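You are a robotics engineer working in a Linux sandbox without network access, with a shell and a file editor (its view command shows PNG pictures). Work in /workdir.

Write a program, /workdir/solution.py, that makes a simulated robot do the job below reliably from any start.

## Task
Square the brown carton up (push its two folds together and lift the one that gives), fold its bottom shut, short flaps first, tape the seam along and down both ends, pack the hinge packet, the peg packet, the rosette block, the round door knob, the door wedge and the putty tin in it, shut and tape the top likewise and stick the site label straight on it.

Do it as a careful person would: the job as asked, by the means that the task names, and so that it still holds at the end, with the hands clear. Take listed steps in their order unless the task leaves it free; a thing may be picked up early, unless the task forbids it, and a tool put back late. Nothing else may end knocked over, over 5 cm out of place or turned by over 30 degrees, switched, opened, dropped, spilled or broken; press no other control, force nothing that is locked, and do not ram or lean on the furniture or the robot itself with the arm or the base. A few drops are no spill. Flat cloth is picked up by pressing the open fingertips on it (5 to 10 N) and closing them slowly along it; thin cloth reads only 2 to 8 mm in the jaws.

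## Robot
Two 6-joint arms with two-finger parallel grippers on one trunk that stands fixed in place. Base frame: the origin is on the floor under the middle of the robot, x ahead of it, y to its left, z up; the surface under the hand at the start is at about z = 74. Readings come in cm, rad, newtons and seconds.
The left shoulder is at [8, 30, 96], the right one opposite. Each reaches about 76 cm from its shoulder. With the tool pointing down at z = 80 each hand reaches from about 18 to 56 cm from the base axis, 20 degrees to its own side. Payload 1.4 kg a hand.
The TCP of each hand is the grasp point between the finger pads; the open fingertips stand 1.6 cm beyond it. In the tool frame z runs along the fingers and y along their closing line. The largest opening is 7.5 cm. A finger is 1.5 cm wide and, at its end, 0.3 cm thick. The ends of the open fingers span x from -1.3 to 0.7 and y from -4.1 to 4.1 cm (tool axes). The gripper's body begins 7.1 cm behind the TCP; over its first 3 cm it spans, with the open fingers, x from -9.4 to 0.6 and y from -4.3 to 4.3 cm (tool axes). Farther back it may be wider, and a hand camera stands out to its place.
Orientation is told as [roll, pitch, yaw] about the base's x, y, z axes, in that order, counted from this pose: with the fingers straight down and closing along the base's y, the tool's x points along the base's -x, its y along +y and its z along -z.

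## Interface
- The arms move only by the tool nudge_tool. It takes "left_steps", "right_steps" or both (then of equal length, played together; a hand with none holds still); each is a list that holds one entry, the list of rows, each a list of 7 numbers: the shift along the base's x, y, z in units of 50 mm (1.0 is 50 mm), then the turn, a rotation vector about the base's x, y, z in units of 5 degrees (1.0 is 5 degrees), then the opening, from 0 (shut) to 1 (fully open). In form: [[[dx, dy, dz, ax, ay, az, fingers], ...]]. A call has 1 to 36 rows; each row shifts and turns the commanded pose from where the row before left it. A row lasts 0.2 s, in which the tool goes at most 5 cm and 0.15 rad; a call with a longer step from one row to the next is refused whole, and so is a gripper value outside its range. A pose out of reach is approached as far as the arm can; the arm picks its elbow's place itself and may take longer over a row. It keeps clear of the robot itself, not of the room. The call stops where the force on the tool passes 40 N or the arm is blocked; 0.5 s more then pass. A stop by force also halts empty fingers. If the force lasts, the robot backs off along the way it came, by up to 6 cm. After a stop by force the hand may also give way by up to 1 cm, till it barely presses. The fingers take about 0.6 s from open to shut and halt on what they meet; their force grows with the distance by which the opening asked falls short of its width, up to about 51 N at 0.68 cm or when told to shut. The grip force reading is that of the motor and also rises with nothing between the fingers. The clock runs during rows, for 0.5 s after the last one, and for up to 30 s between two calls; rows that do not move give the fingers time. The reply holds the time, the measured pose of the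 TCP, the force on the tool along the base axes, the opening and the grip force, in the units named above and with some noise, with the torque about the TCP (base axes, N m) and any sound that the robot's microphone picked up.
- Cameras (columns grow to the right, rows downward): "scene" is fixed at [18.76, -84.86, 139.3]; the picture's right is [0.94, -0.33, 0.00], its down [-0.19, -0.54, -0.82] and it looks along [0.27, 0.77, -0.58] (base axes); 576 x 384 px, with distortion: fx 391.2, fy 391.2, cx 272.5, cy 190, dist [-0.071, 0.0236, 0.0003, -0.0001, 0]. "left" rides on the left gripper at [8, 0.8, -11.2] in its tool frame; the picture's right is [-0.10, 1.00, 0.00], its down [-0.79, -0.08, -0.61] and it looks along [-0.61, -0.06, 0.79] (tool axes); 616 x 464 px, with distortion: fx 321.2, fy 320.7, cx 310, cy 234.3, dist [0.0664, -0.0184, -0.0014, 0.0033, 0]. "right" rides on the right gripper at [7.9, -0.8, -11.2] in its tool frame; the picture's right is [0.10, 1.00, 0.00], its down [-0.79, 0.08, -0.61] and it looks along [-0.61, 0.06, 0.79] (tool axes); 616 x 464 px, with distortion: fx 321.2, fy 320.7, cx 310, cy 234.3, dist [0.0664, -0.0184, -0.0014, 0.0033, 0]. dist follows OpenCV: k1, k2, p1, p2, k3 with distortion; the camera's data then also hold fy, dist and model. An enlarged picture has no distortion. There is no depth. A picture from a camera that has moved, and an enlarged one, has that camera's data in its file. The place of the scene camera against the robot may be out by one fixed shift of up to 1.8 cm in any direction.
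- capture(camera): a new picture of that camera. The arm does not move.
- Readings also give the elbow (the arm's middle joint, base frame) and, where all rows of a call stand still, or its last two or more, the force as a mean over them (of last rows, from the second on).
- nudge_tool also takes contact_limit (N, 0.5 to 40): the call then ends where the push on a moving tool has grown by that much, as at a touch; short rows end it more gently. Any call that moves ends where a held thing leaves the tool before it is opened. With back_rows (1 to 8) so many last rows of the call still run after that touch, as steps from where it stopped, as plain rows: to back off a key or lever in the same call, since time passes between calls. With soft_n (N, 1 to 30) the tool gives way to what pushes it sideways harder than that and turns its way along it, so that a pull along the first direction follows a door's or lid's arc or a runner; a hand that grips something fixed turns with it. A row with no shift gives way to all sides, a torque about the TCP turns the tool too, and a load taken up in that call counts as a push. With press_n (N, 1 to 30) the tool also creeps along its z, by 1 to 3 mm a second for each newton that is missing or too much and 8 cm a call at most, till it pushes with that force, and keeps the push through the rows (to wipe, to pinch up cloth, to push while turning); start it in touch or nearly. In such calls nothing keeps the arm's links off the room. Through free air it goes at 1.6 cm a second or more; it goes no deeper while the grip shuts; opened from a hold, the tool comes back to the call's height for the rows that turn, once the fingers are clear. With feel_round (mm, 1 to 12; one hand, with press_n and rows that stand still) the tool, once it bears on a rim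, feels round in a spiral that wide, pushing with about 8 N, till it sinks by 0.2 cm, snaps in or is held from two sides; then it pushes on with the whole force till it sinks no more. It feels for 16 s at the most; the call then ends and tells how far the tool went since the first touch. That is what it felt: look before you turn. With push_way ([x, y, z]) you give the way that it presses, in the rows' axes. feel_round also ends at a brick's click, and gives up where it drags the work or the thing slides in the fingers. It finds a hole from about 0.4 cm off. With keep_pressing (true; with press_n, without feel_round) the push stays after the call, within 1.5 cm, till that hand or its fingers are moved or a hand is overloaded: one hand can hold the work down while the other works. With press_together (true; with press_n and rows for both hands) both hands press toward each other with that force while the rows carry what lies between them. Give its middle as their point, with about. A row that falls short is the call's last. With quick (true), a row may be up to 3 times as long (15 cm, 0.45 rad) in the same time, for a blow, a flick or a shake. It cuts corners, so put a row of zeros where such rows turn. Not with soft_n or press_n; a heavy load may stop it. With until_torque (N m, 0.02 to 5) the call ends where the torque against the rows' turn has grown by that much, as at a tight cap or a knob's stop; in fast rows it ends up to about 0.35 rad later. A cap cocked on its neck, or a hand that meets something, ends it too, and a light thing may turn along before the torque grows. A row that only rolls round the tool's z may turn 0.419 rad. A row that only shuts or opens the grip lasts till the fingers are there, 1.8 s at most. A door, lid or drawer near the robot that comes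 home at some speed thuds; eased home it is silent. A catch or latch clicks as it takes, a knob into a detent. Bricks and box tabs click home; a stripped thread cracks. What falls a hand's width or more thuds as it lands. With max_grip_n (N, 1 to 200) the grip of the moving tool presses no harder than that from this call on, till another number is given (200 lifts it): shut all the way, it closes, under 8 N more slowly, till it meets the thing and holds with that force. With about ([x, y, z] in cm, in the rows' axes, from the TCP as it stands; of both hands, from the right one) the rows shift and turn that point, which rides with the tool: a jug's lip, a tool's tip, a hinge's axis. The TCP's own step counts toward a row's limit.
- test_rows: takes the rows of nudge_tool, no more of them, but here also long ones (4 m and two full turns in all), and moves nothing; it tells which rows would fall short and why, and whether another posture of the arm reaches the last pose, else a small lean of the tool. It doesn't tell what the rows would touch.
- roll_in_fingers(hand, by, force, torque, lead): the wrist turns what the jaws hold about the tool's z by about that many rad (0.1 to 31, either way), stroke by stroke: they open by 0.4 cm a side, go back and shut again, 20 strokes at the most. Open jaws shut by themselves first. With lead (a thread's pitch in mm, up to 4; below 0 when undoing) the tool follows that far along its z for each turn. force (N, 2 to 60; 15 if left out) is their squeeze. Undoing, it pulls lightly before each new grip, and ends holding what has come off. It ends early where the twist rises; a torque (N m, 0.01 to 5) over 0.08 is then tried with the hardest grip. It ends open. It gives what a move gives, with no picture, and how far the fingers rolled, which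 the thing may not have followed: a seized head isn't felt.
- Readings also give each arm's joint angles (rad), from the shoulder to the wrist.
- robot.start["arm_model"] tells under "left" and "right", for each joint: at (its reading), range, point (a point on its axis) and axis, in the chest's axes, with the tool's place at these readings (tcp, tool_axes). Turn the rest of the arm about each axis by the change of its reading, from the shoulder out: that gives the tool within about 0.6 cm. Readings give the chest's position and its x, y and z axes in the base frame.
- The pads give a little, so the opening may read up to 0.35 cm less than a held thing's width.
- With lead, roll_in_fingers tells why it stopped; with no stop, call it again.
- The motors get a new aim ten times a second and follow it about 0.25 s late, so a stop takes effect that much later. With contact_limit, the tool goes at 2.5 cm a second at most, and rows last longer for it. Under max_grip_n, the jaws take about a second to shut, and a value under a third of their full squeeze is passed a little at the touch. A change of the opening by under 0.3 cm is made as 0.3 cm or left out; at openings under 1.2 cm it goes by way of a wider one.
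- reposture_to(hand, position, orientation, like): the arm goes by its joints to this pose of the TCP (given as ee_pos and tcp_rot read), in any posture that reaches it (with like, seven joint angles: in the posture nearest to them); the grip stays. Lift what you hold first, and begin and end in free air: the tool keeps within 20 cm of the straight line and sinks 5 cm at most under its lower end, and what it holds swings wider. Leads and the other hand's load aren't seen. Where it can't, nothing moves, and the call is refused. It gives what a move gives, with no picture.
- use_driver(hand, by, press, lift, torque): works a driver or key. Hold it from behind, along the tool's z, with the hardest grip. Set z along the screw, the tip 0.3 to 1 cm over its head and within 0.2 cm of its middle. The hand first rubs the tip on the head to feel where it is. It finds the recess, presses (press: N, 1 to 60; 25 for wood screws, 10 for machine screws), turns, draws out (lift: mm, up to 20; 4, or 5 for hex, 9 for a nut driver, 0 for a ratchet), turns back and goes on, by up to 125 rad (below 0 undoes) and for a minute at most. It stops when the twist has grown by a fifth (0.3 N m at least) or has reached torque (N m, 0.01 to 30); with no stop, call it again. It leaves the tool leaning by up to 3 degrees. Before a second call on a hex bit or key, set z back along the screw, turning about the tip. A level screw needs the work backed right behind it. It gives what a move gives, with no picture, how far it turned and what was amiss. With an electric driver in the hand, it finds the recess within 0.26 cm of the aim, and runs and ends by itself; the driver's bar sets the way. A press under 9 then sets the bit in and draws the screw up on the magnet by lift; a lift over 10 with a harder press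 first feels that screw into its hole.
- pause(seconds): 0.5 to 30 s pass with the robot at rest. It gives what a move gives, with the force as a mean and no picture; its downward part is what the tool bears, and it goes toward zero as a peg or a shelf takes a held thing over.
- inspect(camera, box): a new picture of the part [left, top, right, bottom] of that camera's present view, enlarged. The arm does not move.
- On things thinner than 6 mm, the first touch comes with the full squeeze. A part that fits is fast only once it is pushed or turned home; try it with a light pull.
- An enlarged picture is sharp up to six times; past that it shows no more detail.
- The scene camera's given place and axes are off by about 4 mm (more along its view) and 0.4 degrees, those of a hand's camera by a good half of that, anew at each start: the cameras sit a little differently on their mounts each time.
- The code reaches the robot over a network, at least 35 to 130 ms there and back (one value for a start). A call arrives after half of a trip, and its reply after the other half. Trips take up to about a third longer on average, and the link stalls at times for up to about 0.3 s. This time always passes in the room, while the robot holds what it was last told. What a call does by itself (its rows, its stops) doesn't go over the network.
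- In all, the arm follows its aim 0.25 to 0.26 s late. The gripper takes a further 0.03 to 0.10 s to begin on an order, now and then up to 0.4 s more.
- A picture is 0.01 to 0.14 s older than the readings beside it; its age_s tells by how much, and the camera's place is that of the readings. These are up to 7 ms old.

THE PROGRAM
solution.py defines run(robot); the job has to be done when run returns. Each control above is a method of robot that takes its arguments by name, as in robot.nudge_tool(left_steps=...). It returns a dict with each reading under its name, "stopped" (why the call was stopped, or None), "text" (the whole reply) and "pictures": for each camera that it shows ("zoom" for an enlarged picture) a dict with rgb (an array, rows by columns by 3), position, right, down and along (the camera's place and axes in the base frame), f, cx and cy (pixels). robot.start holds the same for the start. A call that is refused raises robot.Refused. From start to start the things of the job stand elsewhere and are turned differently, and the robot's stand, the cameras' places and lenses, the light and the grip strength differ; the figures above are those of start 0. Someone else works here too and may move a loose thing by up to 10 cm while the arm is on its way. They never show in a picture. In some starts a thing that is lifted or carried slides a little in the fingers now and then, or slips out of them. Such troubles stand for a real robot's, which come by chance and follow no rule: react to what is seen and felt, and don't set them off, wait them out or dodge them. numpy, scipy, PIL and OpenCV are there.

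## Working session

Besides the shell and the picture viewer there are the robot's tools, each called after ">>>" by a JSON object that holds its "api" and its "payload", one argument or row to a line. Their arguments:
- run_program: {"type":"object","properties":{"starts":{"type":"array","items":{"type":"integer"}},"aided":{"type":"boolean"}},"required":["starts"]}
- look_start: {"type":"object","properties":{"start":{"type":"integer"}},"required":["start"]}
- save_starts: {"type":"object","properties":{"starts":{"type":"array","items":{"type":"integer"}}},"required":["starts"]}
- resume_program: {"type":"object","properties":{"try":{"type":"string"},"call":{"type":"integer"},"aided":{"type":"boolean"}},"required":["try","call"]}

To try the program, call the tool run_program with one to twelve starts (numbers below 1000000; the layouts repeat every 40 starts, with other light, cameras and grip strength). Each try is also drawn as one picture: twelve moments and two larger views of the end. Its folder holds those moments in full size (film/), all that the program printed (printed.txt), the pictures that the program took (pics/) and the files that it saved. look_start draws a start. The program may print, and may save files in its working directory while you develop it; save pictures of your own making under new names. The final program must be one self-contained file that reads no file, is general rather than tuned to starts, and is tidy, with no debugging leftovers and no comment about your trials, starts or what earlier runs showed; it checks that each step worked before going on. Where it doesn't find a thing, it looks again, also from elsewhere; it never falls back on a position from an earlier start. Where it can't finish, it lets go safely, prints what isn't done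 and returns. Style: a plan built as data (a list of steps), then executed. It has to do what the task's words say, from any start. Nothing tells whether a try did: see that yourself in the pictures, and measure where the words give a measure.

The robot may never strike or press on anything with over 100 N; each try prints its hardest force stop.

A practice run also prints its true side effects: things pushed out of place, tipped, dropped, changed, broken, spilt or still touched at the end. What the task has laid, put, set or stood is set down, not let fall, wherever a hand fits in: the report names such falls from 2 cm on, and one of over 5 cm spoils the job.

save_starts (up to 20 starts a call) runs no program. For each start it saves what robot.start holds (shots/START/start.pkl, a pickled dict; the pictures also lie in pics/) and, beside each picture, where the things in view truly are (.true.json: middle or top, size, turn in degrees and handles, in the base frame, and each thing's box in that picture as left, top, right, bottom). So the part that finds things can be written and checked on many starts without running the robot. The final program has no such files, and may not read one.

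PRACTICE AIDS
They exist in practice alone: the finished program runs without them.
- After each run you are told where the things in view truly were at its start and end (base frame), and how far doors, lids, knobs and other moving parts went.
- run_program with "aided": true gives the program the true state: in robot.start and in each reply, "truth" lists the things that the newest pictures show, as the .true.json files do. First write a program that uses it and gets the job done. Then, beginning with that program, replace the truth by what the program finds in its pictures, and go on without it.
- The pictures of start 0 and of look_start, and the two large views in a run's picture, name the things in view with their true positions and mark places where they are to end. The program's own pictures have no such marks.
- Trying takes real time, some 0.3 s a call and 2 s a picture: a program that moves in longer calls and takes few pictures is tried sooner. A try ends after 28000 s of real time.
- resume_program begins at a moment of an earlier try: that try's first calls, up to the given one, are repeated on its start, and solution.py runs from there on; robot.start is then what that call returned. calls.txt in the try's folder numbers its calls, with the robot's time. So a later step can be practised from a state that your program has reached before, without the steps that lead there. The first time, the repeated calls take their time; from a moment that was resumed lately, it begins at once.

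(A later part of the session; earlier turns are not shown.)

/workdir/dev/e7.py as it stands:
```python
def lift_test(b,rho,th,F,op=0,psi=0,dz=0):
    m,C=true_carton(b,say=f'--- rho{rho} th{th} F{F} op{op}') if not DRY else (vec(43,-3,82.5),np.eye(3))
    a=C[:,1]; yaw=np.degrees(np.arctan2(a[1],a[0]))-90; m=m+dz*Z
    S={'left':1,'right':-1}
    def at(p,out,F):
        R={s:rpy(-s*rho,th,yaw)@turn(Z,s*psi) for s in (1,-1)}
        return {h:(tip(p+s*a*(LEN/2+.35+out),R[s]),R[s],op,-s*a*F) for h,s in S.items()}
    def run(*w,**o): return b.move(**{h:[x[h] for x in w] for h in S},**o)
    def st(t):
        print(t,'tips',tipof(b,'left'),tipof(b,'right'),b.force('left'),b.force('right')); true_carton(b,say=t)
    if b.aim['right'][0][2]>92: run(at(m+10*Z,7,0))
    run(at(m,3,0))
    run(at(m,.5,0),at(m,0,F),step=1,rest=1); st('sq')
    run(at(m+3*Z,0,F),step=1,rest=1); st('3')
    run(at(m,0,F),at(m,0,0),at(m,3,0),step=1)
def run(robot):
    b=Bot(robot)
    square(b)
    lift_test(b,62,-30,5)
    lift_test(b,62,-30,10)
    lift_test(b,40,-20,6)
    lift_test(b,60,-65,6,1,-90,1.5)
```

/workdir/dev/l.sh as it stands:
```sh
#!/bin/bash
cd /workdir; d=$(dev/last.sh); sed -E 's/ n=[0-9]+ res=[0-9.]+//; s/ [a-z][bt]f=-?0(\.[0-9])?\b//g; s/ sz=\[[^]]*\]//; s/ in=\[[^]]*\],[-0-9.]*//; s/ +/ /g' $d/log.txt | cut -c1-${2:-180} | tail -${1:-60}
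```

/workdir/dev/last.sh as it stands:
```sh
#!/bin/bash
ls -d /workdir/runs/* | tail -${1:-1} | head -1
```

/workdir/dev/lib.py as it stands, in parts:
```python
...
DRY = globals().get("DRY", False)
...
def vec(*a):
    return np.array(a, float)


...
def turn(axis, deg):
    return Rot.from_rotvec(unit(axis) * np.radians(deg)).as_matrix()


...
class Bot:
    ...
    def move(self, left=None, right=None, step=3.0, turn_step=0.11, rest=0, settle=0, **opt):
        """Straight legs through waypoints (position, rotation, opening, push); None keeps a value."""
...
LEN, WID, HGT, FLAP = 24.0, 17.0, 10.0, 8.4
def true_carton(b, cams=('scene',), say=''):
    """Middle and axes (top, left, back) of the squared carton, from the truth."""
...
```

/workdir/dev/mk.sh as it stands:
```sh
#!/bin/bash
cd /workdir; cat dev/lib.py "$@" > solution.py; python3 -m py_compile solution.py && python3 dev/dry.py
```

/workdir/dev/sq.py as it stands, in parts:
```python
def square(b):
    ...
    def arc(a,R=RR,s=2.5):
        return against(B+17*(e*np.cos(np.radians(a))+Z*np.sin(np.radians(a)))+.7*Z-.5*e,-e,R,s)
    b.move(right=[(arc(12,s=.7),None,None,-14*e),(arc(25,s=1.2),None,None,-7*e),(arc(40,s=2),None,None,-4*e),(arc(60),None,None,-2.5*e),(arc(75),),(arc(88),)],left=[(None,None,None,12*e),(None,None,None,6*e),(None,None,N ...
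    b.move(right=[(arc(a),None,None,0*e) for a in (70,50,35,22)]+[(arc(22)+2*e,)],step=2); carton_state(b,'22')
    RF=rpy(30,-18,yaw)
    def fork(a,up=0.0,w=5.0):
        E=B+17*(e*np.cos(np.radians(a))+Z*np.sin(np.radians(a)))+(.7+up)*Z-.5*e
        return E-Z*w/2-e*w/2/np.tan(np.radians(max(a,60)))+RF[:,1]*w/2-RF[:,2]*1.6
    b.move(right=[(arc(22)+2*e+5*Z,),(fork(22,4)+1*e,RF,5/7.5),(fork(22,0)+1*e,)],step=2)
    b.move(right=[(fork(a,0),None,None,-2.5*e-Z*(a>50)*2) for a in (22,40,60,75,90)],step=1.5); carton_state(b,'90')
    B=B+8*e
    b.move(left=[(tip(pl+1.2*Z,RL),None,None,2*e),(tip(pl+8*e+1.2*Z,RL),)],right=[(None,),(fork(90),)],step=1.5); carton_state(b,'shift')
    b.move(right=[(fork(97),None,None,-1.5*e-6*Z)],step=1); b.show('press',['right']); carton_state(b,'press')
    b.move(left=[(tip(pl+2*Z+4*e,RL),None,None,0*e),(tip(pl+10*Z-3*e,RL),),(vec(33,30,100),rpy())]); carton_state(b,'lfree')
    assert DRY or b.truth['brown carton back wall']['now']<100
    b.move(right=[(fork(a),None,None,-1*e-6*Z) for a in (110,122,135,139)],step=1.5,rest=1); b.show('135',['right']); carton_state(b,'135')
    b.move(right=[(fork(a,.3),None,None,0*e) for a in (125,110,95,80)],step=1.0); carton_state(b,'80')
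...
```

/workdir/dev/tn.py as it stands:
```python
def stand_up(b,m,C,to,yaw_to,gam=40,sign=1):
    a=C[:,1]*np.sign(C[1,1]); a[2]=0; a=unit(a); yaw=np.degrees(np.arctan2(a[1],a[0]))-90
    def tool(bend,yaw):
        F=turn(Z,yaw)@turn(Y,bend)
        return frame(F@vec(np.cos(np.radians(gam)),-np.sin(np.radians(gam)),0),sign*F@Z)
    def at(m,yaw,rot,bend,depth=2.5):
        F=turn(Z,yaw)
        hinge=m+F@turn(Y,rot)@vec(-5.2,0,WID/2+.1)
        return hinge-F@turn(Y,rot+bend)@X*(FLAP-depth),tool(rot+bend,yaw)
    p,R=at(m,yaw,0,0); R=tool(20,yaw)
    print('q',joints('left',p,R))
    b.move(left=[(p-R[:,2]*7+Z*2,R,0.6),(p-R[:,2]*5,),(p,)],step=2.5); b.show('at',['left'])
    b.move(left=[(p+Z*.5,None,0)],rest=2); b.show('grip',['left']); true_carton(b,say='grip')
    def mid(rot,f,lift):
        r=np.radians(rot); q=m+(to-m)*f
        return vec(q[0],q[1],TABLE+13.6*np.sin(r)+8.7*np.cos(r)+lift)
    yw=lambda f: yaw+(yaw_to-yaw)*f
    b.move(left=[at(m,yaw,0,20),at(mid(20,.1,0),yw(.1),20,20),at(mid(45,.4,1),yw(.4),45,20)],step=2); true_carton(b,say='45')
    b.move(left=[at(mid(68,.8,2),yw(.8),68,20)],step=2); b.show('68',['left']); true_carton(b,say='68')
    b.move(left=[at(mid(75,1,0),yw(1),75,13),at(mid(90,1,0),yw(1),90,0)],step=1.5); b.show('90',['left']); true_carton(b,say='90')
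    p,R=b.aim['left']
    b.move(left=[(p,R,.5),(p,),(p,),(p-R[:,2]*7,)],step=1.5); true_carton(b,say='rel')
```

>>> {"api": "run_program", "payload": {
  "starts": [0],
  "aided": true
}}

```text
start 0: the program crashed; ended at 35 s after 20 calls; force stops 0; side effects: none; picture: runs/029_start0/film.png
truly, at the start (base frame, cm): brown carton middle [43.5, 4.0, 74.2], turned -90.0 degrees; hinge packet middle [35.1, 28.1, 75.4], turned -179.0 degrees; brown carton inside top [39.0, 4.0, 82.8], turned -90.0 degrees; peg packet middle [32.9, 41.0, 75.7], turned -21.0 degrees; rosette block middle [62.6, 12.4, 75.2], turned -23.0 degrees; round door knob middle [46.6, 30.4, 75.9], turned 103.0 degrees; door wedge middle [59.4, 23.2, 75.5], turned -88.0 degrees; putty tin middle [63.4, 35.5, 75.7], turned -34.0 degrees; site label middle [42.0, -50.0, 81.5], turned -90.0 degrees; brown carton back bottom flap middle [34.1, -13.0, 75.2], turned to 0.0 degrees (shut 90.0, open 0.0); brown carton front bottom flap middle [34.1, 4.0, 74.2], turned to 0.0 degrees (shut 90.0, open 0.0); brown carton left bottom flap middle [34.5, 7.5, 74.9], turned to 0.0 degrees (shut 90.0, open 0.0); brown carton right bottom flap middle [34.5, -16.5, 74.5], turned to -0.0 degrees (shut 90.0, open 0.0); brown carton back wall middle [43.5, -13.0, 75.2], turned to 178.0 degrees (shut 90.0, open 0.0); brown carton left wall middle [43.5, 7.5, 74.9], turned to 2.0 degrees (shut 90.0, open 0.0); brown carton right wall middle [43.5, -16.5, 74.5], turned to 2.0 degrees (shut 90.0, open 0.0)
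truly, at the end (base frame, cm): brown carton middle [44.7, -3.1, 74.2], turned -88.0 degrees; hinge packet middle [35.1, 28.1, 75.4], turned -179.0 degrees; brown carton inside top [40.2, -3.2, 82.8], turned -88.0 degrees; peg packet middle [32.9, 41.0, 75.7], turned -21.0 degrees; rosette block middle [62.6, 12.4, 75.2], turned -23.0 degrees; round door knob middle [46.6, 30.4, 75.9], turned 103.0 degrees; door wedge middle [59.4, 23.2, 75.5], turned -88.0 degrees; putty tin middle [63.4, 35.5, 75.7], turned -34.0 degrees; site label middle [42.0, -50.0, 81.5], turned -90.0 degrees; brown carton back wall middle [45.3, -19.6, 78.5], turned to 166.6 degrees (shut 90.0, open 0.0); brown carton back bottom flap middle [35.9, -19.9, 78.5], turned to 0.0 degrees (shut 90.0, open 0.0); brown carton right wall middle [45.4, -23.4, 76.1], turned to 13.4 degrees (shut 90.0, open 0.0); brown carton left wall middle [44.5, 0.7, 76.5], turned to 13.4 degrees (shut 90.0, open 0.0); brown carton right bottom flap middle [36.4, -23.7, 76.1], turned to -0.0 degrees (shut 90.0, open 0.0); brown carton back top flap middle [54.6, -19.3, 78.5], turned to 0.0 degrees (shut 90.0, open 0.0); brown carton front bottom flap middle [35.3, -3.4, 74.2], turned to 0.0 degrees (shut 90.0, open 0.0)
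truly, parts that move: brown carton back bottom flap turns from 90 (shut) to 0 (open) degrees: 0 at the start, 0 to 0 on the way, 0 at the end; brown carton front bottom flap turns from 90 (shut) to 0 (open) degrees: 0 at the start, 0 to 0 on the way, 0 at the end; brown carton left bottom flap turns from 90 (shut) to 0 (open) degrees: 0 at the start, 0 to 0 on the way, 0 at the end; brown carton right bottom flap turns from 90 (shut) to 0 (open) degrees: -0 at the start, -0 to -0 on the way, -0 at the end; brown carton back wall turns from 90 (shut) to 0 (open) degrees: 178 at the start, 92.6 to 178 on the way, 166.6 at the end; brown carton left wall turns from 90 (shut) to 0 (open) degrees: 2 at the start, 2 to 87.4 on the way, 13.4 at the end; brown carton right wall turns from 90 (shut) to 0 (open) degrees: 2 at the start, 2 to 87.4 on the way, 13.4 at the end; brown carton left top flap turns from 90 (shut) to 0 (open) degrees: 0 at the start, 0 to 0 on the way, 0 at the end
Traceback (most recent call last):
  File "solution.py", line 438, in run
    square(b)
    ~~~~~~^^^
  File "solution.py", line 415, in square
    assert DRY or b.truth['brown carton back wall']['now']<100
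           ^^^^^^^^^^^^^^^^^^^^^^^^^^^^^^^^^^^^^^^^^^^^^^^^^^^
AssertionError
```

```bash
cd /workdir; dev/l.sh
```

```text
th 8.1
<88> c=[43.8, 4.7, 74.3] yaw=-90.0 tilt=1 bw=92.6 lw=87.4 rw=87.4
<22> c=[43.8, 4.5, 74.2] yaw=-91.0 tilt=0 bw=157.7 lw=22.3 rw=22.3
<90> c=[43.8, 4.4, 74.2] yaw=-91.0 tilt=0 bw=166.8 lw=13.2
<shift> c=[44.6, -3.1, 74.6] yaw=-88.0 tilt=2 bw=166.6 lw=13.4
[press] t=31.4 r p=[ 41.34 -11.26 90.49] dp=[-0.85 -0.09 -1.79] dR=[-1.6 2.5 0.6] F=[-1.9 -1.7 -0.6] op=4.96 gf=0.1 
<press> c=[44.7, -3.1, 74.6] yaw=-88.0 tilt=2 bw=166.7 lw=13.3
<lfree> c=[44.7, -3.1, 74.2] yaw=-88.0 tilt=0 bw=166.6 lw=13.4 rw=13.4
```

```bash
cd /workdir; python3 - <<'E'
s=open('dev/sq.py').read()
s=s.replace("(fork(22,4)+1*e,RF,5/7.5),(fork(22,0)+1*e,)]","(fork(22,4)+3.2*e,RF,5/7.5),(fork(22,0)+3.2*e,)]")
open('dev/sq.py','w').write(s)
E
dev/mk.sh dev/sq.py dev/e7.py
```

```text
dry ok, t=74
```

>>> {"api": "run_program", "payload": {
  "starts": [0],
  "aided": true
}}

```text
start 0: the program ran to its end; ended at 79 s after 55 calls; force stops 0; side effects: site carton right is still touched; site tape gun is still touched; picture: runs/030_start0/film.png
truly, at the start (base frame, cm): brown carton middle [43.5, 4.0, 74.2], turned -90.0 degrees; hinge packet middle [35.1, 28.1, 75.4], turned -179.0 degrees; brown carton inside top [39.0, 4.0, 82.8], turned -90.0 degrees; peg packet middle [32.9, 41.0, 75.7], turned -21.0 degrees; rosette block middle [62.6, 12.4, 75.2], turned -23.0 degrees; round door knob middle [46.6, 30.4, 75.9], turned 103.0 degrees; door wedge middle [59.4, 23.2, 75.5], turned -88.0 degrees; putty tin middle [63.4, 35.5, 75.7], turned -34.0 degrees; site label middle [42.0, -50.0, 81.5], turned -90.0 degrees; brown carton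 back bottom flap middle [34.1, -13.0, 75.2], turned to 0.0 degrees (shut 90.0, open 0.0); brown carton front bottom flap middle [34.1, 4.0, 74.2], turned to 0.0 degrees (shut 90.0, open 0.0); brown carton left bottom flap middle [34.5, 7.5, 74.9], turned to 0.0 degrees (shut 90.0, open 0.0); brown carton right bottom flap middle [34.5, -16.5, 74.5], turned to -0.0 degrees (shut 90.0, open 0.0); brown carton back wall middle [43.5, -13.0, 75.2], turned to 178.0 degrees (shut 90.0, open 0.0); brown carton left wall middle [43.5, 7.5, 74.9], turned to 2.0 degrees (shut 90.0, open 0.0); brown carton right wall middle [43.5, -16.5, 74.5], turned to 2.0 degrees (shut 90.0, open 0.0)
truly, at the end (base frame, cm): brown carton middle [45.6, -5.8, 74.2], turned -88.0 degrees; hinge packet middle [35.1, 28.1, 75.4], turned -179.0 degrees; peg packet middle [32.9, 41.0, 75.7], turned -21.0 degrees; round door knob middle [46.6, 30.4, 75.9], turned 103.0 degrees; door wedge middle [59.4, 23.2, 75.5], turned -88.0 degrees; putty tin middle [63.4, 35.5, 75.7], turned -34.0 degrees; site label middle [42.0, -50.0, 81.5], turned -90.0 degrees; brown carton right wall middle [46.1, -19.4, 82.7], turned to 80.1 degrees (shut 90.0, open 0.0); brown carton left wall middle [45.1, 5.0, 82.8], turned to 80.1 degrees (shut 90.0, open 0.0); brown carton right bottom flap middle [37.2, -19.8, 82.7], turned to -0.0 degrees (shut 90.0, open 0.0); brown carton left top flap middle [54.1, 5.3, 82.8], turned to 0.0 degrees (shut 90.0, open 0.0); brown carton right top flap middle [55.1, -19.0, 82.7], turned to -0.0 degrees (shut 90.0, open 0.0); brown carton left bottom flap middle [36.1, 4.6, 82.8], turned to 0.0 degrees (shut 90.0, open 0.0); brown carton back wall middle [45.7, -8.7, 91.3],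 turned to 99.9 degrees (shut 90.0, open 0.0); brown carton back bottom flap middle [36.3, -9.1, 91.3], turned to 0.0 degrees (shut 90.0, open 0.0); blue tape gun middle [46.8, -37.0, 77.2], turned 0.0 degrees
truly, parts that move: brown carton back bottom flap turns from 90 (shut) to 0 (open) degrees: 0 at the start, 0 to 0 on the way, 0 at the end; brown carton front bottom flap turns from 90 (shut) to 0 (open) degrees: 0 at the start, 0 to 1.2 on the way, 1.2 at the end; brown carton left bottom flap turns from 90 (shut) to 0 (open) degrees: 0 at the start, 0 to 0 on the way, 0 at the end; brown carton right bottom flap turns from 90 (shut) to 0 (open) degrees: -0 at the start, -0 to -0 on the way, -0 at the end; brown carton back wall turns from 90 (shut) to 0 (open) degrees: 178 at the start, 45 to 178 on the way, 99.9 at the end; brown carton left wall turns from 90 (shut) to 0 (open) degrees: 2 at the start, 2 to 93.7 on the way, 80.1 at the end; brown carton right wall turns from 90 (shut) to 0 (open) degrees: 2 at the start, 2 to 135 on the way, 80.1 at the end; brown carton left top flap turns from 90 (shut) to 0 (open) degrees: 0 at the start, 0 to 0 on the way, 0 at the end
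```

```bash
cd /workdir; dev/l.sh
```

```text
th 8.7
<88> c=[45.0, 4.6, 74.3] yaw=-93.0 tilt=1 bw=93.0 lw=87.0 rw=87.0
<22> c=[45.0, 4.3, 74.2] yaw=-93.0 tilt=0 bw=157.9 lw=22.1 rw=22.1
<90> c=[45.1, 3.9, 74.4] yaw=-92.0 tilt=1 bw=86.3 lw=93.7 rw=93.7
<shift> c=[44.6, -2.6, 74.6] yaw=-94.0 tilt=2 bw=89.1 lw=90.9 rw=90.9
[press] t=31.6 r p=[ 42.05 -12.03 92.12] dp=[-0.14 -0.88 -0.16] dR=[-1.3 0.8 -1.1] F=[-4.4 -5.9 8. ] op=5.03 gf=3.4 
<press> c=[44.7, -2.6, 74.4] yaw=-94.0 tilt=1 bw=86.5 lw=93.5 rw=93.5
<lfree> c=[44.7, -2.6, 74.2] yaw=-94.0 tilt=0 bw=83.3 fbf=1.2 rw=96.7
[135] t=37.6 r p=[41.92 -3.2 87.09] dp=[-0.27 -0.24 0.53] dR=[0.8 0.5 0.4] F=[-1.3 -5.4 11.6] op=4.98 gf=0.7 
<135> c=[44.3, -3.1, 74.2] yaw=-94.0 tilt=0 bw=45.0 fbf=1.2 rw=135.0
<80> c=[44.3, -3.1, 74.2] yaw=-94.0 tilt=0 bw=97.0 fbf=1.2 rw=83.0
<rel> c=[44.3, -3.1, 74.2] yaw=-94.0 tilt=0 bw=105.1 rw=74.9
<--- rho62 th-30 F5 op0> m=[44.22 -5.37 82.57] top=[ 1. -0.07 -0.01] left=[0.07 1. 0. ] bw=105 rw=75
sq tips [44.38 6.3 82.8 ] [ 42.83 -17.05 82.44] [0.2 1.5 1.7] [ 3.4 -3. -3. ]
<sq> m=[44.85 -5.71 83.7 ] top=[ 1. -0.01 0. ] left=[ 0.01 1. -0.09] bw=112 lw=68 rw=68
3 tips [44.39 5.98 85.82] [ 42.96 -16.9 85.65] [ 0.5 0.7 -1.5] [-0.1 -1.5 -2.7]
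<3> m=[44.6 -5.2 84.5] top=[ 1. -0.03 0. ] left=[ 0.03 0.99 -0.16] bw=115 lw=65 rw=65
<--- rho62 th-30 F10 op0> m=[44.95 -5.95 82.1 ] top=[ 1. -0.01 0. ] left=[0.01 1. 0.01] bw=115 lw=65 rw=65
sq tips [43.86 5.08 82.21] [ 44.02 -16.99 82. ] [-0.8 4.1 -0.2] [ 2.6 -5.5 -2.4]
<sq> m=[44.7 -6.99 83.86] top=[1. 0.03 0. ] left=[-0.02 0.98 -0.17] bw=130 lw=50 rw=50
3 tips [43.76 4.31 85.53] [ 43.76 -16.21 85.26] [-0.6 1.4 -1.9] [-0.1 -0.8 -2.6]
<3> m=[44.6 -6.11 85.55] top=[ 1. 0.02 -0. ] left=[-0.02 0.96 -0.28] bw=130 lw=50 rw=50
<--- rho40 th-20 F6 op0> m=[44.85 -6.09 81.63] top=[1. 0.04 0. ] left=[-0.04 1. 0.01] lw=59 rw=59
sq tips [44.51 6.15 82.14] [ 45.09 -17.88 82.04] [-1.7 7.8 3.4] [ 2.9 -6.4 1.4]
<sq> m=[45. -5.8 82.22] top=[1. 0.03 0. ] left=[-0.03 1. 0. ] bw=112 lw=68 rw=68
3 tips [43.97 5.32 85.28] [ 45.01 -17.52 84.69] [-0.5 3.2 0. ] [ 0. -2.9 -2.3]
<3> m=[44.95 -5.5 83.54] top=[1. 0.03 0. ] left=[-0.03 0.99 -0.1 ] bw=117 lw=63 rw=63
<--- rho60 th-65 F6 op1> m=[45.01 -5.71 82.26] top=[1. 0.04 0. ] left=[-0.04 1. 0. ] bw=112 lw=68 rw=68
sq tips [44.74 7.28 84.15] [ 46.11 -18.63 86.93] [-3.5 13.9 5.4] [ 0.7 -9.2 11.3]
<sq> m=[45.49 -5.51 82.65] top=[ 1. 0.05 -0. ] left=[-0.05 1. 0. ] bw=103 lw=77 rw=77
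3 tips [44.26 6.45 86.28] [ 45.32 -17.81 87.19] [ 1.6 5.5 -2.7] [ 3. -4.4 -1.8]
<3> m=[45.03 -5.8 83.9 ] top=[ 1. 0.06 -0.01] left=[-0.06 1. 0.06] bw=88 lw=92 rw=92
```

```bash
cd /workdir
python3 - <<'E'
s=open('dev/tn.py').read()
s=s.replace("sign=1","sign=-1")
s=s.replace("    def tool(","    m=np.array(b.truth['brown carton back wall']['centre'])-Z*WID/2 if not DRY else m\n    def tool(")
s=s.replace("b.move(left=[(p,R,.5),(p,),(p,),(p-R[:,2]*7,)],step=1.5)","b.move(left=[(p,R,.5),(p,),(p,),(p+vec(-1,6,4),turn(Y,-10)@R),(p+vec(-8,12,6),)],step=1.5)")
open('dev/tn.py','w').write(s)
E
cat > dev/e8.py <<'E'
def run(robot):
    b=Bot(robot)
    m,C=true_carton(b,say='squared') if not DRY else (vec(44,-7,82.5),np.eye(3))
    stand_up(b,m,C,vec(43,0,0),0)
E
dev/mk.sh dev/tn.py dev/e8.py; sed -n 22,30p runs/030_start0/calls.txt
```

```text
    ~~~~~~~~^^^^^^^^^^^^^^^^^^^^^
  File "/workdir/solution.py", line 402, in stand_up
    b.move(left=[at(m,yaw,0,20),at(mid(20,.1,0),yw(.1),20,20),at(mid(45,.4,1),yw(.4),45,20)],step=2); true_carton(b,say='45')
    ~~~~~~^^^^^^^^^^^^^^^^^^^^^^^^^^^^^^^^^^^^^^^^^^^^^^^^^^^^^^^^^^^^^^^^^^^^^^^^^^^^^^^^^^^^^^^^^^
  File "/workdir/solution.py", line 171, in move
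    raise RuntimeError(f'margin {h} {margin:.2f} {p} {q2}')
RuntimeError: margin left -0.02 [ 39.87  -5.46 102.64] [0.66 0.11 2.01 0.1  1.36 2.07]

22 37.7 s capture
23 41.5 s nudge_tool
24 41.6 s capture
25 44.6 s nudge_tool
26 44.7 s capture
27 44.8 s capture
28 47.6 s nudge_tool
29 49.0 s nudge_tool
30 51.0 s nudge_tool
```

```bash
cd /workdir; ls; ls dev
```

```text
__pycache__
dev
log.txt
pics
rec.txt
runs
shots
solution.py
start0
tmp
dry.py
dv.py
e1.py
e2.py
e3.py
e4.py
e5.py
e6.py
e7.py
e8.py
l.sh
last.sh
lib.py
mk.sh
sq.py
tn.py
v.sh
```

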